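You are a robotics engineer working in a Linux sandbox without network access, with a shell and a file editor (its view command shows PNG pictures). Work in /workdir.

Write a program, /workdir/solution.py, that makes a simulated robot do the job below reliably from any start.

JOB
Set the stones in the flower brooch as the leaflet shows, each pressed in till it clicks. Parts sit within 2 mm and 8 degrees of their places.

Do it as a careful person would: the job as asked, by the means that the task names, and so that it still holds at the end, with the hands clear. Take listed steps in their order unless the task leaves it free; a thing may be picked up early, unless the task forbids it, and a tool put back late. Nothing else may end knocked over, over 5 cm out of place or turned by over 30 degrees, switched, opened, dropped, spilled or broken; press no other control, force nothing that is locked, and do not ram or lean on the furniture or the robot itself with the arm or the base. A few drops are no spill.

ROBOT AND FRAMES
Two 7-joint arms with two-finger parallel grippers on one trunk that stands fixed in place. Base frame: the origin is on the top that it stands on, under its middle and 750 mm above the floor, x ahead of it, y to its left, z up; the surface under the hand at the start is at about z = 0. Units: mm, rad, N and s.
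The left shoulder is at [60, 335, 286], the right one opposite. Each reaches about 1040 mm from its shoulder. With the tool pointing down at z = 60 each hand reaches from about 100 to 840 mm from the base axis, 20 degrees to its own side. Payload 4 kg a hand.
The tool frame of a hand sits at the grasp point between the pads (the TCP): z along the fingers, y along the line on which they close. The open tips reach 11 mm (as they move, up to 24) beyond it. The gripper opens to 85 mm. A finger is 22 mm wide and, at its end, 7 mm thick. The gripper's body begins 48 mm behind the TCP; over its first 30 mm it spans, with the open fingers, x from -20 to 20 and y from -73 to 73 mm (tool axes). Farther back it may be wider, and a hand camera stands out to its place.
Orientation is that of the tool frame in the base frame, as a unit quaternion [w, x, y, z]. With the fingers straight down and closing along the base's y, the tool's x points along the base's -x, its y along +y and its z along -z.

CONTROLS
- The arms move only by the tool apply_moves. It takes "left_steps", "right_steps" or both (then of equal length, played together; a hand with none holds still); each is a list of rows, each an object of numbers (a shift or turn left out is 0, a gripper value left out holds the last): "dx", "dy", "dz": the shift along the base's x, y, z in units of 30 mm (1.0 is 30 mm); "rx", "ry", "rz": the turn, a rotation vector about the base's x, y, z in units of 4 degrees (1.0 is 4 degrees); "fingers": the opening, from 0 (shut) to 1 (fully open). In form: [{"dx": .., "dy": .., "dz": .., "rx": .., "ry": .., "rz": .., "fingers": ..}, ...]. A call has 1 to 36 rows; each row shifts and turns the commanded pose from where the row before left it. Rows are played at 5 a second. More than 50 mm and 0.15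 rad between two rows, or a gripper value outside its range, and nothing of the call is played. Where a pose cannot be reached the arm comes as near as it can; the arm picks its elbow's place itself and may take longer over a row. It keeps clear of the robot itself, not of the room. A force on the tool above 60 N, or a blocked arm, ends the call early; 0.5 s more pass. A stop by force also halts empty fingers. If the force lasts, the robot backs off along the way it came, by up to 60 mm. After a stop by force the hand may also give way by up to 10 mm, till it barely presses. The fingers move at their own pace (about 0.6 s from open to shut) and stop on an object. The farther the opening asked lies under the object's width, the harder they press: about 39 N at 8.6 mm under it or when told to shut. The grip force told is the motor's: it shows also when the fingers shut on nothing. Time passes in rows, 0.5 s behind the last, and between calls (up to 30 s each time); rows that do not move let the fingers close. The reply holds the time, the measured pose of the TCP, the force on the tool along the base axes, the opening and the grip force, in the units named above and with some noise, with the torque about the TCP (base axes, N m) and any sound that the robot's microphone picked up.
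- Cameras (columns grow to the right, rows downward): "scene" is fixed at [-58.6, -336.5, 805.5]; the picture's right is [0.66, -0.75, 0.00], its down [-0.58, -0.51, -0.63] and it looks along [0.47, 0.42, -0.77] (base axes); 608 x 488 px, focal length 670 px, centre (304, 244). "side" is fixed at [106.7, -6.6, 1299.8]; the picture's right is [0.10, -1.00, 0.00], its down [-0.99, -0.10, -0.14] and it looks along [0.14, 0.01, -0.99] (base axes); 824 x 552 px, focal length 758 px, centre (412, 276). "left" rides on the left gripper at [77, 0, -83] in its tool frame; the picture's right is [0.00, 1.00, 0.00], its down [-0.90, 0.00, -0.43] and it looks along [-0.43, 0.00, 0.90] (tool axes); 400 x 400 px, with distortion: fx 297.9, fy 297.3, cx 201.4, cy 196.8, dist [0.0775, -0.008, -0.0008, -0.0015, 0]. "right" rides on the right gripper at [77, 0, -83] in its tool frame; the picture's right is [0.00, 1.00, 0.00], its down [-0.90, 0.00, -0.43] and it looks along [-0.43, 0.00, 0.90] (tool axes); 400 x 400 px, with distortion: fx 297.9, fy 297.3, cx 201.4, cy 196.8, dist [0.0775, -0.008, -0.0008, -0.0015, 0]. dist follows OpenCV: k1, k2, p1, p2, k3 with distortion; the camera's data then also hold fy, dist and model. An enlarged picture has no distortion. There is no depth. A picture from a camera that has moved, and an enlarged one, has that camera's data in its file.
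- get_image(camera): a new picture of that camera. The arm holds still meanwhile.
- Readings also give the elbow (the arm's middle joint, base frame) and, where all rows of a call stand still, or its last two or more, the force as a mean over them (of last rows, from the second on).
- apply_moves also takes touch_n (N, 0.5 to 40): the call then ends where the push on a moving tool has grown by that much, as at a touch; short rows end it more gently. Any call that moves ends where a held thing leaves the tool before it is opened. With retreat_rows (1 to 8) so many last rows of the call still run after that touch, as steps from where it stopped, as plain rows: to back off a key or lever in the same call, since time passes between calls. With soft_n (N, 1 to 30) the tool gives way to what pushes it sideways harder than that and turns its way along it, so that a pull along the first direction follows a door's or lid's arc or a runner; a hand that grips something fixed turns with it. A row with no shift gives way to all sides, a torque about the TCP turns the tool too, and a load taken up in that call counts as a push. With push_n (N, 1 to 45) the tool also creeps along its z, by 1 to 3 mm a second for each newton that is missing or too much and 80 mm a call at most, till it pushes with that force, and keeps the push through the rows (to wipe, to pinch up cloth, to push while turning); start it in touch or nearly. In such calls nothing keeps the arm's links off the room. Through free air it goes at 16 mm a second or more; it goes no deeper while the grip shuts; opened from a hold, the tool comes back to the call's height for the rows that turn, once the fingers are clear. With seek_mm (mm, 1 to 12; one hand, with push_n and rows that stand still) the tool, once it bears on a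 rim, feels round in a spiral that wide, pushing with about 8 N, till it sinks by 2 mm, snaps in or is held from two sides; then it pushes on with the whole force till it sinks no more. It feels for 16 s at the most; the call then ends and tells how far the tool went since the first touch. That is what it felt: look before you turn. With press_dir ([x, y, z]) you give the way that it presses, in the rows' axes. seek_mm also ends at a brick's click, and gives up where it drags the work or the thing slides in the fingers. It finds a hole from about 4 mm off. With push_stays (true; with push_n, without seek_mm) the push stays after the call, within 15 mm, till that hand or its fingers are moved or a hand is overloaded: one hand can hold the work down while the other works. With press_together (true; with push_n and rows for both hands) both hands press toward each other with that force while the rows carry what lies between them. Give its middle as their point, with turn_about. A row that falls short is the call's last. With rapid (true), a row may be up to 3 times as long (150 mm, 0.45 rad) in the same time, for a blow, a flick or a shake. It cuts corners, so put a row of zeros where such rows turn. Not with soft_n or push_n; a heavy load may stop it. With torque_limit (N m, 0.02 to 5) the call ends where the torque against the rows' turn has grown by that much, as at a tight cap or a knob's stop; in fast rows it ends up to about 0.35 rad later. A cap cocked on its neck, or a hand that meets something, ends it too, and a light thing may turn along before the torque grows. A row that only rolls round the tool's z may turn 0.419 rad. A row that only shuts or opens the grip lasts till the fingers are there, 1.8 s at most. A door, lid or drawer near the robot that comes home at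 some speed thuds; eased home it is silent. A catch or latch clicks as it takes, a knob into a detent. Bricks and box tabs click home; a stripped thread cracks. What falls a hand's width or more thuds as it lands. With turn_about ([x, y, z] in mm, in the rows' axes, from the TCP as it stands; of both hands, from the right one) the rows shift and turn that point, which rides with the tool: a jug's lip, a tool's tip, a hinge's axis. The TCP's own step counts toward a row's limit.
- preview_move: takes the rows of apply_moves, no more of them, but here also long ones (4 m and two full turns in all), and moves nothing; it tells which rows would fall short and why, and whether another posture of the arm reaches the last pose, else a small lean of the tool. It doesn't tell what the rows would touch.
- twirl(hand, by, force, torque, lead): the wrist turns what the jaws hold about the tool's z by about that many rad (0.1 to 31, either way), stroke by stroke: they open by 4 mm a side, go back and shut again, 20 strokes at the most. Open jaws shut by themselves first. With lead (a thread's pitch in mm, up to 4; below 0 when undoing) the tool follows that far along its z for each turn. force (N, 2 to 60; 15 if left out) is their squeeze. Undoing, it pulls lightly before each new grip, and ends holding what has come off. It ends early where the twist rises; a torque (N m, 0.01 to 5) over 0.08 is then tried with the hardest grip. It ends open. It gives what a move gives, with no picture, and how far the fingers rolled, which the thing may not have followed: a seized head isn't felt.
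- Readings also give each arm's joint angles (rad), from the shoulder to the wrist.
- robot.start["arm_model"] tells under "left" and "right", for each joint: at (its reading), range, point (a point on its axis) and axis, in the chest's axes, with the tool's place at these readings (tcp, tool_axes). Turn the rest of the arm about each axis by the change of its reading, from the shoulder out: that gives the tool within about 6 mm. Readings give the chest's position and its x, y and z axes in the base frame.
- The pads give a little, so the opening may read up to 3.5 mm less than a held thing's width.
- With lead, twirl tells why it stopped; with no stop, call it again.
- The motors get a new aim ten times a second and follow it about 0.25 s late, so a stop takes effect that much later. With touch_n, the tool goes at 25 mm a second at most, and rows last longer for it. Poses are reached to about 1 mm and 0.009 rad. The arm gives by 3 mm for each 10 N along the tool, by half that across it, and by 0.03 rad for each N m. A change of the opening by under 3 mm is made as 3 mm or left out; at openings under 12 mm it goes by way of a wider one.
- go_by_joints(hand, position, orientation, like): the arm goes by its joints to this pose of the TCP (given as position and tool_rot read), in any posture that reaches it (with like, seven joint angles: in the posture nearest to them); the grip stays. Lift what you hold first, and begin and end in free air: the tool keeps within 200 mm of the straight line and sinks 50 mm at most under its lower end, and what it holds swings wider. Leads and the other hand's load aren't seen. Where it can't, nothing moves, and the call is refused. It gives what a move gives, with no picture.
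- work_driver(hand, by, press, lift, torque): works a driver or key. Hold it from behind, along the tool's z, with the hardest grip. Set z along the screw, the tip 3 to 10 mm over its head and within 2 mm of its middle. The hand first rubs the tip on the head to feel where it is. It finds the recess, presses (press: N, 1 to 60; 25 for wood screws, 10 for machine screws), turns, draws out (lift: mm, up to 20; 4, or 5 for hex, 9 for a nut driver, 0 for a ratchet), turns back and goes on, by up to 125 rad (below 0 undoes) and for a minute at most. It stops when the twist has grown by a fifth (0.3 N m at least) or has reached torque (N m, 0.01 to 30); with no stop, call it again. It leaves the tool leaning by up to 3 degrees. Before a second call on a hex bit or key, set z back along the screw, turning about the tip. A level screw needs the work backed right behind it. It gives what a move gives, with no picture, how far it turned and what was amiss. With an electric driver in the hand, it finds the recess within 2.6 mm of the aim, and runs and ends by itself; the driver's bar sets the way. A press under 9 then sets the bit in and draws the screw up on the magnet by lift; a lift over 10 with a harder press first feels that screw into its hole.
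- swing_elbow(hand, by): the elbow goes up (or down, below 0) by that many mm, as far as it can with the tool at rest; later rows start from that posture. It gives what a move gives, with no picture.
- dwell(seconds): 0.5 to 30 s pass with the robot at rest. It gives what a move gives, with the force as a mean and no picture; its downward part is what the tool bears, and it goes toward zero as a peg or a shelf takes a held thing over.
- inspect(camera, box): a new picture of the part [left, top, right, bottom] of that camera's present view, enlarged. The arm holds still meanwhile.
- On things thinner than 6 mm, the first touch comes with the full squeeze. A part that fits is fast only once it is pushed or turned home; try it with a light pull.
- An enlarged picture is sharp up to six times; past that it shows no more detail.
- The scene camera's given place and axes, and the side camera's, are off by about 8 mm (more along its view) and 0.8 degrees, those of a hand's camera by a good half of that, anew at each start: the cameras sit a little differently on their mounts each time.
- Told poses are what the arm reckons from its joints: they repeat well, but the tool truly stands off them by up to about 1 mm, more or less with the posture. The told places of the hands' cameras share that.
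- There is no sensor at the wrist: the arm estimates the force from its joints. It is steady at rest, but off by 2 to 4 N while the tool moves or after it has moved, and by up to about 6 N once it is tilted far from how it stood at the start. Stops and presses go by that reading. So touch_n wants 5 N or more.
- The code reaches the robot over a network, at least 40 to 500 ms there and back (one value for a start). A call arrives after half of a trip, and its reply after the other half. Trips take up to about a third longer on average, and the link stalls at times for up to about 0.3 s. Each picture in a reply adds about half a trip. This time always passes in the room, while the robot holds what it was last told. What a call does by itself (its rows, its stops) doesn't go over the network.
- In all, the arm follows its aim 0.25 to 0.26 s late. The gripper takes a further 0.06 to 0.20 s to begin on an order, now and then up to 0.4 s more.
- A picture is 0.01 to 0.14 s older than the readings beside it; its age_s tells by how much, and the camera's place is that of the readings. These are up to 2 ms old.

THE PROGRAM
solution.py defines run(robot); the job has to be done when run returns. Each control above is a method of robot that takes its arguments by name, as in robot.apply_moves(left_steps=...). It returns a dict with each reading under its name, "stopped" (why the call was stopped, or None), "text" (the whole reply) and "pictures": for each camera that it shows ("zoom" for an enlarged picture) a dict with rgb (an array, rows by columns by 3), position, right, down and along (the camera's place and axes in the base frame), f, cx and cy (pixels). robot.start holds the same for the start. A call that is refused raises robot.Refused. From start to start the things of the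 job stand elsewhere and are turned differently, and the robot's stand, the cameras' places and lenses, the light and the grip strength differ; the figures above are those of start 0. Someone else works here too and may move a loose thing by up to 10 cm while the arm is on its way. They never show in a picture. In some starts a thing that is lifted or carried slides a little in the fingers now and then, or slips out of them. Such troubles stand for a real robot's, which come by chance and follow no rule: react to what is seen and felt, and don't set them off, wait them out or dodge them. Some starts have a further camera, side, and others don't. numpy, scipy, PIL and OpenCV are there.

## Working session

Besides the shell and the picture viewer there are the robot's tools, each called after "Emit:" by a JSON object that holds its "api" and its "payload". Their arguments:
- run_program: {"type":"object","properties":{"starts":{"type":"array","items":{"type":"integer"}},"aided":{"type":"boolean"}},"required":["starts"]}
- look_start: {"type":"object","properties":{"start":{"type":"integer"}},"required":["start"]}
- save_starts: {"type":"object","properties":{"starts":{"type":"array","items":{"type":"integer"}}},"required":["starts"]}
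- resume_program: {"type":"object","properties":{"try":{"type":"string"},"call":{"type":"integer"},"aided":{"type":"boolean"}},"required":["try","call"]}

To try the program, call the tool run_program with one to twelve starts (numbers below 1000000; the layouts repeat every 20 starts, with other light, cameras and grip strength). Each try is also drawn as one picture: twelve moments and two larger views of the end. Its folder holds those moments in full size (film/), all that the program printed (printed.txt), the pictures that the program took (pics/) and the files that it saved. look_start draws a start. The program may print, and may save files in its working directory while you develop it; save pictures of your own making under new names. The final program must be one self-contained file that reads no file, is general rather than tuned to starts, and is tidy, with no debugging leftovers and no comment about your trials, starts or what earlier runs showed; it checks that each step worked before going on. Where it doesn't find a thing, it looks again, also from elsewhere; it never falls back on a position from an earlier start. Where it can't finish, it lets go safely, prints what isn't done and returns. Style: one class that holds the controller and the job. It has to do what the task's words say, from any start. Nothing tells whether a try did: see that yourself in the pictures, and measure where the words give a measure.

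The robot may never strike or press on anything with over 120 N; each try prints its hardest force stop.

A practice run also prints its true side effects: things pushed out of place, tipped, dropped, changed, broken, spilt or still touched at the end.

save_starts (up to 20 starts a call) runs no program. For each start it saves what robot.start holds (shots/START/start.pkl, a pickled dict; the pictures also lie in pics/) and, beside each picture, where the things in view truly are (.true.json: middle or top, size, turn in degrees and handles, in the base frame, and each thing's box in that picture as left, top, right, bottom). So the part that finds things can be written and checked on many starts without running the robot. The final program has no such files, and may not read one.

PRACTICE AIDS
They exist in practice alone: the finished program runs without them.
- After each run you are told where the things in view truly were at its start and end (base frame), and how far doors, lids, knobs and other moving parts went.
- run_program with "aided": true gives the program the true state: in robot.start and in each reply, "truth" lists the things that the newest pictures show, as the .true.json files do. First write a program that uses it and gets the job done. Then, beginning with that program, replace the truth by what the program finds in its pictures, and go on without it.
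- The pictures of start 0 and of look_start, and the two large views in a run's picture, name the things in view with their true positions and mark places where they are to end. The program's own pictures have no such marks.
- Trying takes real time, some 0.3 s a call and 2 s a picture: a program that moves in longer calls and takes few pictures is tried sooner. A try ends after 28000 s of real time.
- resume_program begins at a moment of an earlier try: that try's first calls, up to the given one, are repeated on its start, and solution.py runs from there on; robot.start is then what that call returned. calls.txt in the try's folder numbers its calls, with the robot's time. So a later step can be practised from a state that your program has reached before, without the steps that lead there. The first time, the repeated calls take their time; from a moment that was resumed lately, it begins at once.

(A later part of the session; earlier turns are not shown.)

```bash
cd /workdir && sed -n 1,420p dev/core.py
```

```text
"""Sets the stones of the flower brooch in the order and places that the leaflet shows.

Lengths are in mm and angles in degrees. A hand's pose is [x, y, z, yaw, pitch] of the point
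between its fingertips; the pitch leans the wrist toward the yaw's direction, away from the camera.
"""
import itertools
from types import SimpleNamespace

import cv2
import numpy as np
from scipy.optimize import least_squares
from scipy.spatial.transform import Rotation

UP = np.array([0.0, 0.0, 1.0])

# The robot.
SIDE = {"left": 1, "right": -1}
SHOULDER = np.array([60.0, 335.0, 286.0])
UPPER_ARM, FOREARM, WRIST_TO_TIPS, TCP_TO_TIPS = 421.0, 314.0, 333.5, 24.0
CAMERA = np.array([77.0, 0.0, -107.0])
CAMERA_AXES = Rotation.from_euler("YZ", [-25.6, 90], degrees=True).as_matrix()
PARK, PARK_JOINTS = np.array([470.0, 380.0, 390.0, 40.0, 0.0]), [-0.1, 0.25, 0.0, 1.25, 0.0, 1.65, 2.55]
BYWAY = np.array([360.0, 300.0, 150.0, 40.0, 10.0])
FULL_OPENING = 85.0

# The work board, in the axes of the block on it; the leaflet leans back behind its far edge.
BOARD_MIDDLE, BOARD_HALF, BOARD_TOP = np.array([10.5, 0.0]), np.array([130.0, 250.0]), 12.0
BLOCK_HALF, BLOCK_TOP, BLOCK_EDGE = np.array([72.8, 57.85]), 28.0, 27.0
NEST, PIN_HEIGHT = np.array([15.0, 0.0, BLOCK_TOP]), 5.0
PINS = [(39.0, 0.0, 5.2), (19.5, 33.8, 5.2), (19.5, -33.8, 5.2), (-19.5, 33.8, 5.2), (-19.5, -33.8, 5.2),
        (-70.5, -5.0, 2.0), (-65.5, 5.5, 2.0)]
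LEAFLET_FOOT, LEAFLET_LEAN, LEAFLET_TOP = 160.0, np.radians(25.0), 280.0

# The stones: half length and half width, hues, and heights above the flat back.
STONE_HALF = {"pink": (9.0, 9.0), "purple": (9.0, 9.0), "amber": (11.0, 11.0), "green": (14.0, 7.8)}
STONE_HUE = {"pink": (305, 358), "purple": (248, 300), "amber": (28, 68), "green": (105, 172)}
STONE_HEIGHT, GIRDLE_MIDDLE = 12.5, 4.8

# The settings in the leaflet's order: stone, place from the flower's middle (the stem points
# along -x) and height of the rim. A stone's back rests CATCH_DEPTH below the rim until it clicks.
PETAL_RING, STEM_LENGTH = 28.75, 72.5
SETTINGS = (
    [("pink", PETAL_RING * np.array([np.cos(a), np.sin(a)]), 7.3) for a in np.radians([30, 150, 270])]
    + [("purple", PETAL_RING * np.array([np.cos(a), np.sin(a)]), 7.3) for a in np.radians([90, 210, 330])]
    + [("amber", np.zeros(2), 10.3), ("green", np.array([-57.75, -20.8]), 7.3)]
)
CATCH_DEPTH, SEAT_DEPTH = 2.7, 4.0
MOST_TRIES = 20

# How much of a stone's facet pattern the pictures must bear out; the leans of the hand with which
# a stone is turned over; and how much work is left after it is laid down with a given tilt.
LEAST_MERIT, LEAST_CROWN = 17.0, 0.28
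PITCHES = np.array([-45.0, -38, -30, -20, -10, 0, 10, 20, 30, 38, 45, 52])
LANDING_COST = ([0, 20, 45, 60, 75, 85, 95, 105, 120, 170, 180], [0, 0.8, 4, 9, 7, 6, 6.5, 10, 14, 13, 12])


class BroochSetter:
    """The controller of both arms and the job."""

    def __init__(self, robot):
        self.robot = robot
        self.reply = robot.start
        self.snaps = 0
        self.pose, self.aim = {}, {}
        for hand in SIDE:
            tips, rot = self.measured(hand)
            self.aim[hand] = (tips, rot)
            self.pose[hand] = np.r_[tips, np.degrees(np.arctan2(-rot[0, 1], rot[1, 1])), 0.0]
        self.opening = dict.fromkeys(SIDE, FULL_OPENING)
        self.mount = {hand: np.zeros(6) for hand in SIDE}
        self.gains = {hand: np.ones(3, np.float32) for hand in SIDE}
        self.hand = None
        self.blocks = {}
        self.block = None
        self.frame = None
        self.leaflet = SimpleNamespace(way=np.array([1.0, 0.0, 0.0]), foot=LEAFLET_FOOT)
        self.loose = []
        self.failed_grasps = []
        self.carried = None
        self.dice = np.random.default_rng(0)
        self.cups = [SimpleNamespace(kind=kind, place=place, rim=rim, filled=False, tries=0, presses=0)
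                     for kind, place, rim in SETTINGS]

    # ---------------------------------------------------------------- geometry

    @staticmethod
    def unit(vectors):
        return vectors / np.maximum(np.linalg.norm(vectors, axis=-1, keepdims=True), 1e-9)

    @staticmethod
    def turn(yaw):
        return Rotation.from_euler("z", yaw, degrees=True).as_matrix()

    @staticmethod
    def heading(vector):
        return np.degrees(np.arctan2(vector[..., 1], vector[..., 0]))

    @staticmethod
    def wrap(angle, period=360.0):
        return (angle + period / 2) % period - period / 2

    @staticmethod
    def tilt(rot):
        return float(np.degrees(np.arccos(np.clip(rot[2, 2], -1, 1))))

    @staticmethod
    def tool_axes(poses):
        return Rotation.from_euler("ZY", np.asarray(poses)[..., 3:] + [0, 180], degrees=True).as_matrix()

    @staticmethod
    def body(rot, origin, kind=None):
        return SimpleNamespace(rot=np.array(rot, float), origin=np.array(origin, float), kind=kind)

    @staticmethod
    def to_world(body, points):
        return np.asarray(points) @ body.rot.T + body.origin

    @staticmethod
    def to_body(body, points):
        return (np.asarray(points) - body.origin) @ body.rot

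    @staticmethod
    def stone_rings(kind):
        """The corners of a stone, as five rings of twelve from its back up to its table."""
        half = np.array(STONE_HALF[kind])
        angles = np.radians(np.arange(12) * 30.0)
        circle = np.c_[np.cos(angles), np.sin(angles)]
        profile = ((half - 1.2, 0.0), (half, 1.2), (half, 8.45), (0.84 * half, 10.8), (0.52 * half, STONE_HEIGHT))
        return np.array([np.c_[circle * size, np.full(12, z)] for size, z in profile])

    def stone_middle(self, stone):
        return self.to_world(stone, UP * STONE_HEIGHT / 2)

    def cup_point(self, cup, above_rim=0.0):
        return self.to_world(self.frame, np.r_[cup.place, cup.rim + above_rim])

    def support_height(self, point):
        """The top of the block, the board or the table under a point."""
        local = self.to_body(self.block, point)[:2]
        if (np.abs(local) < BLOCK_HALF).all():
            return BLOCK_TOP
        return BOARD_TOP if (np.abs(local - BOARD_MIDDLE) < BOARD_HALF).all() else 0.0

    # ---------------------------------------------------------------- clearance and reach

    def distance(self, points):
        """How far points are from the fixture, the leaflet, the robot's stand and the stones."""
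        def prism(across, z, top):
            above = z - top
            return np.hypot(np.maximum(across, 0), np.maximum(above, 0)) + np.minimum(np.maximum(across, above), 0)

        def rectangle(offsets, half):
            out = np.abs(offsets) - half
            return np.linalg.norm(np.maximum(out, 0), axis=-1) + np.minimum(out.max(-1), 0)

        shape, points = points.shape[:-1], points.reshape(-1, 3)
        x, y, z = points.T
        local = self.to_body(self.block, points)
        gap = np.min([
            z,
            prism(rectangle(local[:, :2] - BOARD_MIDDLE, BOARD_HALF), z, BOARD_TOP),
            prism(rectangle(local[:, :2], BLOCK_HALF), z, BLOCK_TOP),
            prism((self.leaflet.foot - local @ self.leaflet.way) * np.cos(LEAFLET_LEAN) + z * np.sin(LEAFLET_LEAN), z, LEAFLET_TOP),
            prism(np.hypot(x, y) - 52, z, 85),
            prism(rectangle(points[:, :2] - [-12, 0], [92, 30]), np.abs(z - 92), 13),
            np.hypot(x + (z - 100) * 0.25, y) - 22,
            prism(np.hypot(x - SHOULDER[0], np.abs(y) - SHOULDER[1]) - 60, z, 340),
        ], axis=0)
        low = np.flatnonzero(z < 75)
        near, gaps = self.to_body(self.frame, points[low]), [gap[low]]
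        gaps.append(prism(rectangle(near[:, :2] + [STEM_LENGTH / 2, 0], [STEM_LENGTH / 2, 2]), near[:, 2], PIN_HEIGHT))
        nested = local[low] - NEST
        gaps += [prism(np.linalg.norm(nested[:, :2] - pin[:2], axis=1) - pin[2], nested[:, 2], PIN_HEIGHT) for pin in PINS]
        for cup in self.cups:
            half = np.array(STONE_HALF[cup.kind][::-1])
            offsets = near[:, :2] - cup.place
            radius = np.linalg.norm(offsets, axis=1)
            across = radius - radius / np.maximum(np.linalg.norm(offsets / half, axis=1), 1e-6)
            gaps.append(prism(across - 3.0, near[:, 2], cup.rim))
            if cup.filled:
                above_back = near[:, 2] - cup.rim + SEAT_DEPTH
                gaps.append(prism(across + 0.5 * np.clip(above_back - 8.45, 0, 4), above_back, STONE_HEIGHT))
        for stone in self.loose:
            gaps.append(np.linalg.norm(points[low] - stone.middle, axis=1) - STONE_HALF[stone.kind][0] - 2.5)
        gap[low] = np.min(gaps, axis=0)
        return gap.reshape(shape)

    @staticmethod
    def hand_hull(opening):
        """Points on the outside of a hand, from its fingertips, and the margin that each needs."""
        half = opening / 2
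        pads = [(x, half + y, 0) for x in (-11, -5.5, 0, 5.5, 11) for y in (0, 3.3, 6.6)]
        pads += [(x, half + y, back) for x in (-11, 11) for y in (0, 6.6) for back in (5, 11, 20, 30)]
        pads += [(x, half + 12, back) for x in (-8, 0, 8) for back in (6, 14, 28)]
        rest = [(x, half + y, back) for x in (-14, 14) for y, back in ((0, 40), (24, 42), (32, 52))]
        rest += [(x, y, back) for x in (-20, 20) for y in (0, 25, 45, 60 + opening / 6) for back in (72, 87, 102)]
        rest += [(x, y, back) for x, y, backs in (
            (62, 15, (108, 135)), (80, 15, (100,)), (97, 15, (127,)), (-54, 16, (101, 122, 144)), (-36, 16, (101,)),
            (78, 47, (146, 196)), (78, 0, (146, 196))) for back in backs]
        rest += [(radius * np.cos(a), radius * np.sin(a), back) for a in np.radians(np.arange(0, 181, 36))
                 for radius, back in ((39, 112), (40, 150), (47, 200), (47, 260), (47, 330))]
        points = np.array(pads + rest, float) * [1, 1, -1]
        margins = np.r_[np.zeros(len(pads)), np.full(len(rest), 6.0)]
        return np.vstack([points, points * [1, -1, 1]]), np.tile(margins, 2)

    def clearance(self, poses, opening, load=None):
        """The least gap of the hand, and of the points that it carries, at each pose."""
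        poses = np.atleast_2d(poses)
        if not len(poses):
            return np.zeros(0)
        points, margins = self.hand_hull(opening)
        if load is not None:
            points, margins = np.vstack([points, load]), np.r_[margins, np.zeros(len(load))]
        world = points @ self.tool_axes(poses).transpose(0, 2, 1) + poses[:, None, :3]
        return (self.distance(world) - margins).min(axis=1)

    def posture(self, hand, poses):
        """The poses with the yaw that the last joint allows, and the strain of each (1 at a limit)."""
        poses = np.array(np.atleast_2d(poses), float)
        rot = self.tool_axes(poses)
        span = poses[:, :3] - WRIST_TO_TIPS * rot[:, :, 2] - SHOULDER * [1, SIDE[hand], 1]
        length = np.linalg.norm(span, axis=1, keepdims=True)
        along = span / length
        ahead = (UPPER_ARM ** 2 - FOREARM ** 2 + length ** 2) / (2 * length)
        elbow = along * ahead + self.unit(UP - along * along[:, 2:]) * np.sqrt(np.maximum(UPPER_ARM ** 2 - ahead ** 2, 0))
        to_elbow = np.einsum("ni,nij->nj", self.unit(elbow - span), rot)
        roll = SIDE[hand] * self.heading(to_elbow) % 360
        bend = np.degrees(np.arccos(np.clip(-to_elbow[:, 2], -1, 1)))
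        middle = self.heading(span) + SIDE[hand] * roll
        poses[:, 3] = middle + self.wrap(poses[:, 3] - middle)
        slack = np.min([(length[:, 0] - 255) / 60, (700 - length[:, 0]) / 60, (170 - np.abs(roll - 180)) / 30,
                        (bend - 3) / 15, (114 - bend) / 12,
                        (np.linalg.norm(span - UP * UPPER_ARM, axis=1) - FOREARM - 15) / 50], axis=0)
        return poses, np.maximum(1 - slack, 0)

    def backed_off(self, pose, height):
        """The pose drawn back along the fingers until the tips are at that height."""
        along = self.tool_axes(pose)[:, 2]
        return np.r_[pose[:3] + along * max(height - pose[2], 0) / along[2], pose[3:]]

    @staticmethod
    def between(start, goal, step, turn):
        change = goal - start
        angle = np.hypot(*change[3:])
        length = np.linalg.norm(change[:3]) + np.radians(angle) * TCP_TO_TIPS
        count = int(np.ceil(max(length / step, angle / turn, 1e-6)))
        return start + np.outer(np.arange(1, count + 1) / count, change)

    @staticmethod
    def sided(hand, pose):
        return pose * [1, SIDE[hand], 1, SIDE[hand], 1]

    def route(self, hand, start, goal, opening, load=None):
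        """Waypoints from one pose to another, as low as is free and easy on the arm, or None."""
        options, least = [], max(self.posture(hand, [start, goal])[1].max(), 0.7)
        for height in (38, 58, 85, 130, 200) if load is not None else (58, 85, 130, 200):
            out, back = self.backed_off(start, height), self.backed_off(goal, height)
            ends = np.vstack([self.between(start, out, 8, 8), self.between(goal, back, 8, 8)])
            if self.clearance(ends, opening).min() < min(self.clearance([start, goal], opening).min(), 1.0) - 0.5:
                break
            hub = np.r_[self.block.origin[:2], max(height, 70), (out[3] + back[3]) / 2, 0.0]
            for middle in ([], [hub], [np.r_[self.sided(hand, BYWAY)[:3], hub[3:]]]):
                stops = [out] + middle + [back]
                line = np.vstack([out] + [self.between(a, b, 12, 6) for a, b in zip(stops, stops[1:])])
                if self.clearance(line, opening, load).min() > 5:
                    options.append((self.posture(hand, line)[1].max(), stops + [goal]))
                    if options[-1][0] < least + 0.1:
                        return options[-1][1]
        return min(options, key=lambda option: option[0])[1] if options else None

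    # ---------------------------------------------------------------- motion

    def measured(self, hand):
        w, x, y, z = self.reply[hand + "_tool_rot"]
        rot = Rotation.from_quat([x, y, z, w]).as_matrix()
        return np.array(self.reply[hand + "_position"]) + TCP_TO_TIPS * rot[:, 2], rot

    def rows(self, hand, waypoints, step, turn, rest=0):
        """The rows that lead from the commanded pose through the waypoints."""
        (tips, rot), pose, rows = self.aim[hand], self.pose[hand], []
        for goal in waypoints:
            for target in self.between(pose, goal, step, turn):
                new = self.tool_axes(target)
                shift = (target[:3] - tips - TCP_TO_TIPS * (new[:, 2] - rot[:, 2])) / 30
                spin = Rotation.from_matrix(new @ rot.T).as_rotvec(degrees=True) / 4
                if np.abs(np.r_[shift, spin]).max() > 1e-3:
                    rows.append(dict(zip(("dx", "dy", "dz", "rx", "ry", "rz"), np.r_[shift, spin].tolist())))
                    tips, rot = target[:3], new
            if rows and rows[-1]:
                rows += [{}] * rest
            pose = goal
        return rows

    def play(self, hand, rows, **options):
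        """Plays rows and counts the clicks that are heard. False if they were stopped."""
        for first in range(0, len(rows), 36):
            self.reply = self.robot.apply_moves(**{hand + "_steps": rows[first:first + 36]}, **options)
            heard = [line for line in self.reply["text"].splitlines() if line.startswith("heard")]
            self.snaps += any("snap" in line or "click" in line for line in heard)
            if self.reply["stopped"]:
                return False
        return True

    def take_up_pose(self, hand):
        """Makes the measured pose the one that further moves start from."""
        tips, rot = self.aim[hand] = self.measured(hand)
        yaw = self.pose[hand][3] + self.wrap(self.heading(rot[:, 1]) - 90 - self.pose[hand][3])
        self.pose[hand] = np.r_[tips, yaw, np.degrees(np.arctan2(rot[2, 0], -rot[2, 2]))]

    def move(self, hand, waypoints, step=42.0, **options):
        """Follows waypoints. True if the hand got to the last one."""
        start, goal = self.pose[hand], np.array(waypoints[-1], float)
        done = self.play(hand, self.rows(hand, waypoints, step, 7.5, rest=0 if options else 1), **options)
        (tips, rot), aimed = self.measured(hand), self.tool_axes(goal)
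        if done and np.linalg.norm(tips - goal[:3]) < 3 and np.linalg.norm(rot - aimed) < 0.05:
            self.pose[hand], self.aim[hand] = goal, ((goal[:3] + tips) / 2, aimed)
            return True
        line = np.vstack([self.between(a, b, 20, 10) for a, b in zip([start] + waypoints, waypoints)])
        miss = np.linalg.norm(line[:, :3] - tips, axis=1) + 50 * np.linalg.norm(self.tool_axes(line) - rot, axis=(1, 2))
        self.pose[hand] = line[miss.argmin()]
        self.take_up_pose(hand)
        return False

    def feel(self, hand, goal, force, step):
        """Moves toward a pose until it meets that force. Gives the way that was left."""
        if self.move(hand, [goal], step, touch_n=force):
            return 0.0
        return float(np.linalg.norm(self.pose[hand][:3] - goal[:3]))

    def can_follow(self, hand, waypoints):
        """Asks the robot whether the arm gets through the waypoints from where it stands."""
        for step, turn in ((45, 15), (90, 30), (200, 60)):
            rows = self.rows(hand, waypoints, step, turn)
            if len(rows) <= 36:
                break
        try:
            return not rows or "every row is in reach" in self.robot.preview_move(**{hand + "_steps": rows})["text"]
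        except self.robot.Refused:
            return False

    def plan_path(self, hand, goals, opening, load=None):
        """Waypoints through the goals that are free and in reach, or None."""
        path = [self.pose[hand]]
        for goal in goals:
            leg = self.route(hand, path[-1], goal, opening, load)
            if leg is None:
                return None
            path += leg
        return path[1:] if self.can_follow(hand, path[1:]) else None

    def travel(self, hand, goal, load=None):
        """Goes to a pose by a free route. True on arrival."""
        path = self.route(hand, self.pose[hand], goal, self.opening[hand], load)
        return path is not None and self.move(hand, path, 42.0 if load is None else 28.0)

    def set_fingers(self, hand, opening):
        if abs(opening - self.opening[hand]) > 0.5:
            self.opening[hand] = opening
            self.play(hand, [{"fingers": float(np.clip(opening / FULL_OPENING, 0, 1))}, {}])
        return self.reply[hand + "_grip_width"]

    def is_wound_up(self, hand):
        """Whether an arm has left the posture with the elbow on top, for which its reach is reckoned."""
        joints = self.reply[hand + "_joint angles"]
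        return joints[1] < -0.1 or abs(joints[0]) > 2.5 or abs(joints[2]) > 1.7 or abs(joints[4]) > 2.2

    def park(self, hand):
        """Takes a hand high up on its own side, where the arm is unwound by its joints if need be."""
        goal = self.sided(hand, PARK)
        if np.abs(self.pose[hand] - goal).max() > 1 and not (self.block and self.travel(hand, goal)):
            self.move(hand, [self.backed_off(self.pose[hand], 110 if self.block else LEAFLET_TOP + 40)])
            unturned = np.r_[goal[:3], self.pose[hand][3], 0.0]
            if not (self.block and self.travel(hand, unturned)) and self.pose[hand][2] > LEAFLET_TOP:
                self.move(hand, [unturned])
        if (self.is_wound_up(hand) or np.abs(self.pose[hand] - goal).max() > 1) and self.pose[hand][2] > 105:
            rot = self.tool_axes(goal)
            try:
                self.reply = self.robot.go_by_joints(
                    hand=hand, position=(goal[:3] - TCP_TO_TIPS * rot[:, 2]).tolist(),
                    orientation=np.roll(Rotation.from_matrix(rot).as_quat(), 1).tolist(), like=PARK_JOINTS)
            except self.robot.Refused:
                return
            self.pose[hand] = goal
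            self.take_up_pose(hand)
            if np.abs(self.pose[hand] - goal).max() < 5:
                self.pose[hand] = goal

    def use(self, hand):
        """Parks the other hand, and takes over this one's measure of the fixture."""
        self.park("left" if hand == "right" else "right")
        if hand != self.hand and hand in self.blocks:
            block, place = self.blocks[hand], self.to_body(self.block, self.frame.origin)
            self.frame, self.block = self.body(block.rot @ self.block.rot.T @ self.frame.rot, self.to_world(block, place)), block
        self.hand = hand
        if self.is_wound_up(hand):
            self.park(hand)

    # ---------------------------------------------------------------- pictures

    def mounted(self, view, mount):
        """The view with the camera's place corrected for how it sits on the hand."""
        view.axes = view.told_axes @ Rotation.from_rotvec(mount[:3]).as_matrix()
        view.eye = view.told_eye + view.told_axes @ mount[3:]
        return view

    def look(self, hand, point=None, radius=0.0):
        """A picture from a hand: all that it sees, or enlarged around a point."""
        lens = self.robot.start["pictures"][hand]
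        size = lens["rgb"].shape[0]
        box = [0, 0, size, size]
        if point is not None:
            tips, rot = self.measured(hand)
            view = self.mounted(SimpleNamespace(told_axes=rot @ CAMERA_AXES, told_eye=tips + rot @ CAMERA), self.mount[hand])
            ray = (point - view.eye) @ view.axes
            side = int(np.clip(2 * radius * lens["f"] / max(ray[2], 1), size / 6 + 1, size))
            slope = ray[:2] / max(ray[2], 1)
            middle = slope * (1 + lens["dist"][0] * min(slope @ slope, 1)) * lens["f"] + [lens["cx"], lens["cy"]]
            left, top = (int(value) for value in np.clip(middle - side / 2, 0, size - side))
            box = [left, top, left + side, top + side]
        picture = self.robot.inspect(camera=hand, box=box)["pictures"]["zoom"]
```

```bash
cd /workdir && sed -n 420,830p dev/core.py
```

```text
        picture = self.robot.inspect(camera=hand, box=box)["pictures"]["zoom"]
        rgb = picture["rgb"].astype(np.float32)
        if point is None and hand not in self.blocks:
            lit = rgb[(rgb.min(axis=2) > 40) & (rgb.max(axis=2) < 240)]
            if len(lit):
                self.gains[hand] = 1 / np.median(lit / lit.mean(axis=1, keepdims=True), axis=0)
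        axes = Rotation.from_matrix(np.c_[picture["right"], picture["down"], picture["along"]]).as_matrix()
        view = SimpleNamespace(rgb=cv2.GaussianBlur(rgb * self.gains[hand], (0, 0), 0.8), f=picture["f"],
                               centre=np.array([picture["cx"], picture["cy"]]) - 0.5,
                               told_axes=axes, told_eye=np.array(picture["position"], float))
        return self.mounted(self.with_edges(view), self.mount[hand])

    @staticmethod
    def with_edges(view):
        """Adds a view's grain, and its edges' directions as doubled angles, the faint ones weighing like the bold."""
        view.shades = cv2.GaussianBlur(np.sqrt(view.rgb + 4), (0, 0), 0.8)
        view.grain = max(2.6 * np.percentile(np.linalg.norm(view.shades[:, 3:] - view.shades[:, :-3], axis=2), 10), 0.04)
        field = ((cv2.Sobel(view.shades, -1, 0, 1) - 1j * cv2.Sobel(view.shades, -1, 1, 0)) ** 2).sum(axis=2)
        field /= np.abs(field) + cv2.GaussianBlur(np.abs(field), (0, 0), 4.5) + (6 * view.grain) ** 2
        view.field = cv2.GaussianBlur(np.dstack([field.real, field.imag]), (0, 0), 2.0)
        return view

    @staticmethod
    def project(view, points):
        rays = (points - view.eye) @ view.axes
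        return rays[..., :2] / np.maximum(rays[..., 2:], 1e-3) * view.f + view.centre

    def rays(self, view, pixels):
        slopes = (np.asarray(pixels, float) - view.centre) / view.f
        return self.unit(np.concatenate([slopes, np.ones_like(slopes[..., :1])], axis=-1) @ view.axes.T)

    def on_level(self, view, pixels, height):
        rays = self.rays(view, pixels)
        return view.eye + rays * (height - view.eye[2]) / np.minimum(rays[..., 2:], -1e-3)

    @staticmethod
    def inside(view, pixels, border=3.0):
        return ((pixels > border) & (pixels < np.array(view.rgb.shape[1::-1]) - 1 - border)).all(axis=-1)

    def sample(self, view, image, points):
        pixels = self.project(view, points).astype(np.float32)
        return cv2.remap(image, pixels[..., 0], pixels[..., 1], cv2.INTER_LINEAR, borderMode=cv2.BORDER_REPLICATE)

    @staticmethod
    def level_grid(xs, ys, height):
        x, y = np.meshgrid(xs, ys)
        return np.dstack([x, y, np.full_like(x, height)])

    @staticmethod
    def goldness(view):
        red, blue = view.rgb[..., 0], view.rgb[..., 2]
        return np.clip(((red - blue) / (red + 10) - 0.2) / 0.25, 0, 1)

    @staticmethod
    def colour_mask(view, kind):
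        hue, saturation, value = cv2.split(cv2.cvtColor(view.rgb, cv2.COLOR_RGB2HSV))
        low, high = STONE_HUE[kind]
        vivid = saturation * value / (value + 12) > (0.38 if kind == "amber" else 0.27)
        return ((hue > low) & (hue < high) & vivid).astype(np.uint8)

    def camera_pose(self, point, distance, yaw, pitch, slant):
        """The pose from which the camera sees a point that far off, slanted toward the fingers."""
        rot = self.tool_axes([0, 0, 0, yaw, pitch])
        ray = np.array([-np.sin(np.radians(slant)), 0, np.cos(np.radians(slant))])
        return np.r_[point - rot @ (CAMERA + distance * ray), yaw, pitch]

    # ---------------------------------------------------------------- the block, and the cameras' mounts

    def spot_block(self, view):
        """The pale block with the gold frame on the dark board, roughly, or None."""
        xs, ys = np.arange(-20.0, 620, 2), np.arange(-400.0, 400, 2)
        grid = self.level_grid(xs, ys, BLOCK_TOP + 2)
        image = self.sample(view, np.dstack([np.log(view.rgb.mean(axis=2) + 10), self.goldness(view)]), grid)
        patch = self.level_grid(np.arange(-92.0, 93, 2), np.arange(-92.0, 93, 2), 0.0)
        best = (0.6, None)
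        for yaw in range(0, 360, 5):
            local = (patch @ self.turn(yaw))[..., :2]
            gold = np.any([np.linalg.norm((local - NEST[:2] - cup.place) / np.add(STONE_HALF[cup.kind][::-1], 3), axis=2) < 1
                           for cup in self.cups], axis=0)
            template = np.dstack([(np.abs(local) < BLOCK_HALF).all(axis=2), gold]).astype(np.float32)
            _, score, _, (column, row) = cv2.minMaxLoc(cv2.matchTemplate(image, template, cv2.TM_CCOEFF_NORMED))
            if score > best[0]:
                best = (score, self.body(self.turn(yaw), [xs[column] + 92, ys[row] + 92, 0.0]))
        return best[1]

    def block_edges(self, view, reach):
        """Pixels on the edges of the block's top that stand against the dark board, and their outward ways."""
        eye, half = self.to_body(self.block, view.eye), np.r_[BLOCK_HALF, 0]
        sides = [way for way in np.array([[1, 0, 0], [0, 1, 0], [-1, 0, 0], [0, -1, 0]]) if eye @ way < np.abs(way) @ half]
        ways = np.repeat(sides, 12, axis=0)
        along = np.tile(np.linspace(-0.85, 0.85, 12), len(sides))[:, None] * np.cross(UP, ways)
        points = self.to_world(self.block, (ways + along) * half + UP * BLOCK_EDGE)
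        outward, offsets = ways @ self.block.rot.T, np.arange(-reach, reach, 0.2)
        profiles = self.sample(view, view.rgb, points[:, None] + offsets[:, None] * outward[:, None]).mean(axis=2)
        falls = np.maximum(profiles[:, :-2] - profiles[:, 2:], 0) ** 3 + 1e-9
        falls *= np.abs(offsets[1:-1] - offsets[1:-1][falls.argmax(axis=1), None]) < 2
        pixels = self.project(view, points + outward * (falls @ offsets[1:-1] / falls.sum(axis=1))[:, None])
        clear = (profiles[:, -1] < 0.7 * profiles.max(axis=1)) & self.inside(view, pixels)
        return pixels[clear], ways[clear]

    def fit_block(self, hand, views):
        """Fits the block's place and the camera's mount to the block's edges. Gives the misfit."""
        def misfit(values):
            block, errors = self.body(self.turn(values[6]), values[7:]), []
            for view, (pixels, ways) in zip(views, edges):
                local = self.to_body(block, self.on_level(self.mounted(view, values[:6]), pixels, values[9] + BLOCK_EDGE))
                errors.append((local * ways).sum(axis=1) - np.abs(ways[:, :2]) @ BLOCK_HALF)
            return np.r_[np.concatenate(errors), values[:3] * 30, values[3:6] * 0.06, values[9] * 4]

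        for reach in (20, 6, 2.5):
            edges = [self.block_edges(view, reach) for view in views]
            if min(len(pixels) for pixels, _ in edges) < 12:
                return np.inf
            guess = np.r_[self.mount[hand], self.heading(self.block.rot[:, 0]), self.block.origin]
            fit = least_squares(misfit, guess, loss="soft_l1", f_scale=0.3, x_scale="jac")
            errors = np.abs(misfit(fit.x)[:-7])
            self.mount[hand], self.block = fit.x[:6], self.body(self.turn(fit.x[6]), fit.x[7:])
        return np.percentile(errors, 85)

    def calibrate(self, hand):
        """Looks at the block from several sides until the camera's mount is known."""
        views, middle = [], self.to_world(self.block, UP * BLOCK_TOP)
        for yaw, pitch, distance, slant, aside in (
                (20, 25, 340, 25, 95), (20, -12, 210, 15, 0), (100, 10, 320, 8, -90), (190, -12, 330, 25, 90),
                (190, 22, 200, 22, 0), (130, 0, 210, 20, 0), (60, 25, 240, 20, 0), (60, -12, 300, 20, -70), (230, -5, 250, 20, 0)):
            point = middle + self.turn(SIDE[hand] * yaw)[:, 1] * SIDE[hand] * aside
            (pose,), (strain,) = self.posture(hand, self.camera_pose(point, distance, SIDE[hand] * yaw, pitch, slant))
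            if strain < 1 and self.plan_path(hand, [pose], FULL_OPENING) and self.travel(hand, pose):
                views.append(self.look(hand, middle, 105))
                if self.fit_block(hand, views) < 0.5 and len(views) >= 6:
                    self.blocks[hand] = self.block
                    return True
        return False

    def measure_leaflet(self, view):
        """Finds the line where the white leaflet meets the table behind the board."""
        xs, ys = np.arange(LEAFLET_FOOT - 8, LEAFLET_FOOT + 55, 0.5), np.arange(-130.0, 131, 5)
        best = 0.04
        for yaw in np.arange(-7, 7.1, 0.5):
            points = self.to_world(self.block, self.level_grid(xs, ys, 0.0) @ self.turn(yaw).T)
            shades = np.log(self.sample(view, view.rgb, points).mean(axis=2) + 10)
            rises = np.percentile(shades[:, 8:] - shades[:, :-8], 40, axis=0)
            if rises.max() > best:
                best, self.leaflet = rises.max(), SimpleNamespace(way=self.turn(yaw)[:, 0], foot=xs[rises.argmax() + 4] - 1.5)

    def look_down(self, hand, x, y):
        """A wide view of the table around a point from high up, or None."""
        angles = np.array(list(itertools.product((10, 35, 60, 100, 140, 180), (25, 35, 45, 10, -5, -20))), float)
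        poses, strain = self.posture(hand, [self.camera_pose(np.array([x, y, 0.0]), 430, SIDE[hand] * yaw, pitch, max(pitch, 10))
                                            for yaw, pitch in angles])
        cost = strain + np.abs(poses[:, 3]) / 150 + np.abs(angles[:, 1] - 28) / 70
        for pose in poses[np.argsort(np.where(strain < 1, cost, np.inf))[:min(4, (strain < 1).sum())]]:
            if self.travel(hand, pose) if self.block else self.move(hand, [pose]):
                return self.look(hand)
        return None

    def find_block(self, hand):
        """Looks for the block from above, from one place after another, and calibrates the camera on it."""
        self.use(hand)
        self.set_fingers(hand, FULL_OPENING)
        for x, y in ((310, 20), (260, 120), (370, 100), (230, -40)):
            view = self.look_down(hand, x, SIDE[hand] * y)
            block = view and self.spot_block(view)
            if block:
                self.block, self.frame = block, self.body(block.rot, self.to_world(block, NEST))
                if self.calibrate(hand):
                    self.frame = self.body(self.block.rot, self.to_world(self.block, NEST))
                    self.measure_leaflet(self.mounted(view, self.mount[hand]))
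                    return
            self.park(hand)
        raise RuntimeError(f"the {hand} hand's camera does not find the brooch's block")

    # ---------------------------------------------------------------- fitting shapes to edges

    def edge_profiles(self, view, image, points, tangents, reach):
        """What the image shows across each edge, with the normals and offsets that were scanned."""
        normals = self.unit(np.cross(tangents, points - view.eye))
        offsets = np.linspace(-reach, reach, 25)
        scan = points[:, None] + offsets[:, None] * normals[:, None]
        profiles = np.mean([self.sample(view, image, scan + along * tangents[:, None]) for along in (-0.35, 0, 0.35)], axis=0)
        return normals, offsets, profiles, self.inside(view, self.project(view, points))

    def fit_edges(self, body, find_edges, reaches, stiffness):
        """Shifts and turns a body until its edges lie on those found in the pictures."""
        total = np.zeros(6)
        for reach in reaches:
            points, normals, offsets, weights = find_edges(body, reach)
            system = np.c_[normals, np.cross(points - body.origin, normals)]
            change, trust = np.zeros(6), weights
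            for _ in range(4):
                weighted = system.T * trust
                change = np.linalg.solve(weighted @ system + np.diag(stiffness), weighted @ offsets - stiffness * total)
                trust = weights / (1 + ((offsets - system @ change) / (0.25 * reach)) ** 2)
            total += change
            body = self.body(Rotation.from_rotvec(change[3:]).as_matrix() @ body.rot, body.origin + change[:3], body.kind)
        body.support = float(trust.sum())
        return body

    def frame_edges(self, view, frame, reach):
        """Where the settings' outlines pass from gold to the block behind them."""
        angles = np.radians(np.arange(0, 360, 7.5))
        circle = np.c_[np.cos(angles), np.sin(angles)]
        eye, points, tangents = self.to_body(frame, view.eye), [], []
        for cup in self.cups:
            for wall, height, far in ((3.2, cup.rim - 0.5, True), (2.55, 0.3, False)):
                half = np.add(STONE_HALF[cup.kind][::-1], wall)
                ring = np.c_[cup.place + circle * half, np.full(len(circle), height)]
                facing = ((ring - eye)[:, :2] * circle / half).sum(axis=1) > 0
                points.append(ring[facing == far])
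                tangents.append(np.c_[circle[:, ::-1] * half * [-1, 1], np.zeros(len(circle))][facing == far])
        points, tangents = self.to_world(frame, np.vstack(points)), self.unit(np.vstack(tangents)) @ frame.rot.T
        normals, offsets, profiles, inside = self.edge_profiles(view, view.gold, points, -tangents, reach)
        falls = np.maximum(-np.diff(profiles, axis=1), 0)
        found = falls @ (offsets[1:] + offsets[:-1]) / 2 / (falls.sum(axis=1) + 1e-6)
        weights = np.clip(profiles[:, :3].mean(axis=1) - profiles[:, -3:].mean(axis=1) - 0.3, 0, 0.5) / 0.5
        return points, normals, found, weights * inside * self.in_sight(view, points)

    def in_sight(self, view, points):
        """Which points of the frame are hidden neither by the fingers nor by stones in it."""
        slopes = (self.project(view, points) - view.centre) / view.f
        seen = (slopes[:, 1] < 0.04) | (np.abs(slopes[:, 0]) > 0.22 + 1.2 * np.maximum(slopes[:, 1] - 0.2, 0))
        sight = self.unit(view.eye - points)
        for cup in self.cups:
            if cup.filled:
                offsets = self.cup_point(cup, 2.0) - points
                miss = np.linalg.norm(np.cross(offsets, sight), axis=1)
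                seen &= miss > STONE_HALF[cup.kind][1] + 2.0
        return seen

    def measure_frame(self, view):
        """Measures the frame, which has some play in its nest. False if it is not seen there."""
        view.gold = self.goldness(view)
        level = self.body(self.turn(self.heading(self.frame.rot[:, 0])), np.r_[self.frame.origin[:2], self.block.origin[2] + BLOCK_TOP])
        frame = self.fit_edges(level, lambda body, reach: self.frame_edges(view, body, reach),
                               (4.0, 3.0, 2.0, 1.5, 1.0, 1.0), np.array([0.02, 0.02, 3.0, 3e4, 3e4, 30.0]))
        if frame.support < 25:
            return False
        self.frame = frame
        return True

    def visible_edges(self, view, stone):
        """Points on the edges of a stone's facets that face the camera, and the edges' directions."""
        rings = self.stone_rings(stone.kind)
        following, eye = np.roll(rings, -1, axis=1), self.to_body(stone, view.eye)
        facets = np.cross(following[:-1] - rings[:-1], rings[1:] - rings[:-1])
        front = ((eye - rings[:-1]) * facets).sum(axis=2) > 0
        ribs = front | np.roll(front, 1, axis=1)
        ribs[0] = False
        front = np.vstack([np.full(12, eye[2] < 0), front, np.full(12, eye[2] > STONE_HEIGHT)])
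        hoops = front[:-1] | front[1:]
        starts = self.to_world(stone, np.vstack([rings[hoops], rings[:-1][ribs]]))
        ends = self.to_world(stone, np.vstack([following[hoops], rings[1:][ribs]]))
        return np.vstack([starts + part * (ends - starts) for part in (0.3, 0.7)]), np.tile(self.unit(ends - starts), (2, 1))

    @staticmethod
    def edge_strength(view, steps):
        return np.clip(np.linalg.norm(steps, axis=-1) / view.grain - 2.5, 0, 4) / 4

    def stone_edges(self, views, stone, reach):
        """Where the pictures show the visible edges of a stone's facets."""
        found = []
        for view in views:
            points, tangents = self.visible_edges(view, stone)
            normals, offsets, profiles, inside = self.edge_profiles(view, view.shades, points, tangents, reach)
            lag = max(1, round(0.12 / (offsets[1] - offsets[0])))
            steps, offsets = profiles[:, 2 * lag:] - profiles[:, :-2 * lag], offsets[lag:-lag]
            best = (np.linalg.norm(steps, axis=2) * np.exp(-(offsets / reach) ** 2)).argmax(axis=1)
            found.append((points, normals, offsets[best], self.edge_strength(view, steps[np.arange(len(best)), best]) * inside))
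        return [np.concatenate(part) for part in zip(*found)]

    def sideways(self, view, point, span, step):
        """A grid of shifts across a view's line of sight to a point."""
        sight, steps = self.unit(point - view.eye), np.arange(-span, span + 0.1, step)
        across = self.unit(np.cross(view.axes[:, 1], sight))
        return np.array(list(itertools.product(steps, steps))) @ [across, np.cross(sight, across)]

    def best_shift(self, view, stone, shifts):
        """The stone, moved by the shift that brings the most of its edges onto the picture's, and how many."""
        points, tangents = self.visible_edges(view, stone)
        pixels = self.project(view, points)
        ways = (self.unit(self.project(view, points + 0.1 * tangents) - pixels) @ [1, 1j]) ** 2
        moves = self.project(view, stone.origin + shifts) - self.project(view, stone.origin)
        found = cv2.remap(view.field, pixels.astype(np.float32) + moves.astype(np.float32)[:, None], None, cv2.INTER_NEAREST)
        scores = found.reshape(len(shifts), -1) @ np.c_[ways.real, ways.imag].astype(np.float32).ravel() / np.sqrt(len(points))
        return self.body(stone.rot, stone.origin + shifts[scores.argmax()], stone.kind), scores.max()

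    def shifted_onto_edges(self, view, stone, span):
        return self.best_shift(view, stone, self.sideways(view, stone.origin, span, 0.25))[0]

    def track_stone(self, views, stone, reaches=(0.8, 0.6, 0.4, 0.3), stiffness=(0.05, 0.05, 0.05, 2, 2, 2)):
        """Refines a stone's pose, and notes how much of its facet pattern and of its crown the pictures bear out."""
        stone = self.fit_edges(stone, lambda body, reach: self.stone_edges(views, body, reach), reaches, np.array(stiffness))
        points, _, offsets, weights = self.stone_edges(views, stone, 0.6)
        hits = weights * np.exp(-0.5 * (offsets / 0.15) ** 2)
        on_crown = self.to_body(stone, points)[:, 2] > 10.9
        stone.merit = ((hits - 0.25).sum() + (hits[on_crown] - 0.35).sum()) / len(views)
        stone.crown = hits[on_crown].sum() / max(on_crown.sum(), 1)
        return stone

    def stone_pose(self, views, kind, near):
        """The likeliest pose of a stone that lies any way up near a point, from two views."""
        angles = [(way, tilt, spin - way) for tilt in range(0, 181, 10)
                  for way in np.linspace(0, 360, max(1, round(36 * np.sin(np.radians(tilt)))), endpoint=False)
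                  for spin in range(0, 180 if kind == "green" else 30, 10 if tilt % 180 else 5)]
        sight, across = self.unit(near - views[0].eye), self.sideways(views[0], near, 7.8, 0.6)
        along = np.array(list(itertools.product(np.arange(-12, 12.1, 0.8), (-1, -0.5, 0, 0.5, 1))))
        along = along @ [sight, self.unit(np.cross(sight, near - views[1].eye))]
        guesses = []
        for rot in Rotation.from_euler("ZYZ", angles, degrees=True).as_matrix():
            stone, first = self.best_shift(views[0], self.body(rot, near - rot[:, 2] * STONE_HEIGHT / 2, kind), across)
            stone, second = self.best_shift(views[1], stone, along)
            guesses.append((first + second, self.tilt(rot), stone))
        guesses.sort(key=lambda guess: -guess[0])
        fits = [self.track_stone(views, stone, (1.2, 0.8, 0.6, 0.4, 0.3))
                for low, high in ((-1, 5), (5, 45), (45, 75), (75, 105), (105, 165), (165, 181))
                for stone in [stone for _, tilt, stone in guesses if low < tilt < high][:5]]
        stone = max(fits, key=lambda fit: fit.merit)
        for _ in range(2):
            alone = [self.track_stone([view], self.shifted_onto_edges(view, stone, 1.0), stiffness=(1, 1, 1, 5, 5, 5)) for view in views]
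            shifts = np.array([self.stone_middle(fit) for fit in alone]) - self.stone_middle(stone)
            for view, shift in zip(views, shifts):
                view.eye = view.eye - shift + shifts.mean(axis=0)
            stone = self.track_stone(views, stone)
        return stone

    # ---------------------------------------------------------------- finding the loose stones

    def spot_stones(self, view):
        """The patches of a stone's colour and size in a wide view that are not part of the brooch."""
        found = []
        for kind in STONE_HALF:
            mask = cv2.morphologyEx(self.colour_mask(view, kind), cv2.MORPH_CLOSE, np.ones((3, 3), np.uint8))
            for contour in cv2.findContours(mask, cv2.RETR_EXTERNAL, cv2.CHAIN_APPROX_NONE)[0]:
                pixel, radius = cv2.minEnclosingCircle(contour)
                height = self.support_height(self.on_level(view, pixel, BOARD_TOP + 7))
                middle = self.on_level(view, pixel, height + (10 if height == BLOCK_TOP else 7))
                scale = ((middle - view.eye) @ view.axes[:, 2]) / view.f
                area = cv2.contourArea(cv2.convexHull(contour)) * scale ** 2
                if not (70 < area < 750 and radius * scale < 21 and self.inside(view, np.array(pixel), radius)):
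                    continue
                is_gold = kind == "amber" and height == BLOCK_TOP
                beyond = self.to_body(self.block, middle) @ self.leaflet.way - self.leaflet.foot
                if not self.is_set(middle) and not is_gold and beyond < 25:
                    found.append(self.spot(kind, middle, max(beyond, 0) / 10))
        return found

    @staticmethod
    def spot(kind, middle, doubt):
        return SimpleNamespace(kind=kind, middle=middle, doubt=doubt)

    def note_stones(self, view):
        """Brings the list of loose stones up to date with a wide view."""
        for spot in self.spot_stones(view):
            twins = [other for other in self.loose
                     if other.kind == spot.kind and np.linalg.norm((other.middle - spot.middle)[:2]) < 14]
            if twins:
                twins[0].middle = spot.middle
            else:
                self.loose.append(spot)

    def survey(self, hand, shift=0.0):
        """Looks down on a hand's half of the table."""
        self.use(hand)
        self.set_fingers(hand, 0.0)
        x, y = self.block.origin[:2]
        for ahead in (x + 120 - shift, 170 - shift):
            view = self.look_down(hand, ahead, y / 3 + SIDE[hand] * (120 + shift))
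            if view:
                self.note_stones(view)

    def hands_for(self, point):
        """Both hands, the one first that reaches a point with more ease."""
        def effort(hand):
            span = np.linalg.norm(point[:2] - SHOULDER[:2] * [1, SIDE[hand]])
            return max(span - 450, 3 * (340 - span), 0) + 25 * (hand != self.hand)

        return sorted(SIDE, key=effort)

    def viewpoints(self, hand, middle):
        """Pairs of free poses from which a hand's camera sees a point from two directions, the best first."""
        options = []
        for yaw, pitch, farther in itertools.product(range(0, 360, 15), (0, 15, -12, 28, -25, 40), (0, 28)):
            pair, strain = self.posture(hand, [self.camera_pose(middle, 180 + farther, yaw, pitch, farther / 7),
                                               self.camera_pose(middle, 195 + farther, yaw, pitch, 35)])
            eyes = pair[:, :3] + self.tool_axes(pair) @ CAMERA
            sight = middle + self.unit(eyes - middle)[:, None] * np.arange(12, 150, 6)[:, None]
            hidden = max(0, 11 - self.distance(sight).min())
            if strain.max() < 1 and abs(pair[0, 3] - pair[1, 3]) < 1:
                swing = abs(pair[0, 3] - self.pose[hand][3])
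                cost = 2 * strain.max() + abs(pitch) / 20 + farther / 30 + hidden / 3 + swing / 200
                options.append((cost + self.dice.random() / 3, pair))
        return (pair for _, pair in sorted(options, key=lambda option: option[0]) if self.clearance(pair, 60.0).min() > 8)

    def is_set(self, point):
        return any(np.linalg.norm((point - self.cup_point(cup))[:2]) < 9 for cup in self.cups if cup.filled)

    def shows_colour(self, view, stone):
        """Whether most of what a view shows of a stone has that stone's colour."""
        points = self.to_world(stone, self.stone_rings(stone.kind) * [0.7, 0.7, 0.7] + 2 * UP)
        return self.sample(view, self.colour_mask(view, stone.kind), points).mean() > 0.5

    def examine(self, spot):
        """Looks closely at a spotted stone and takes it off the list. Gives its pose, or None."""
        self.loose = [other for other in self.loose if other is not spot]
        middle, near = spot.middle, []
        for hand in self.hands_for(middle):
            self.use(hand)
            pair = next((pair for pair in itertools.islice(self.viewpoints(hand, middle), 10) if self.plan_path(hand, pair, 60.0)), None)
            if pair is None or not self.travel(hand, pair[0]):
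                continue
            self.set_fingers(hand, 60.0)
```

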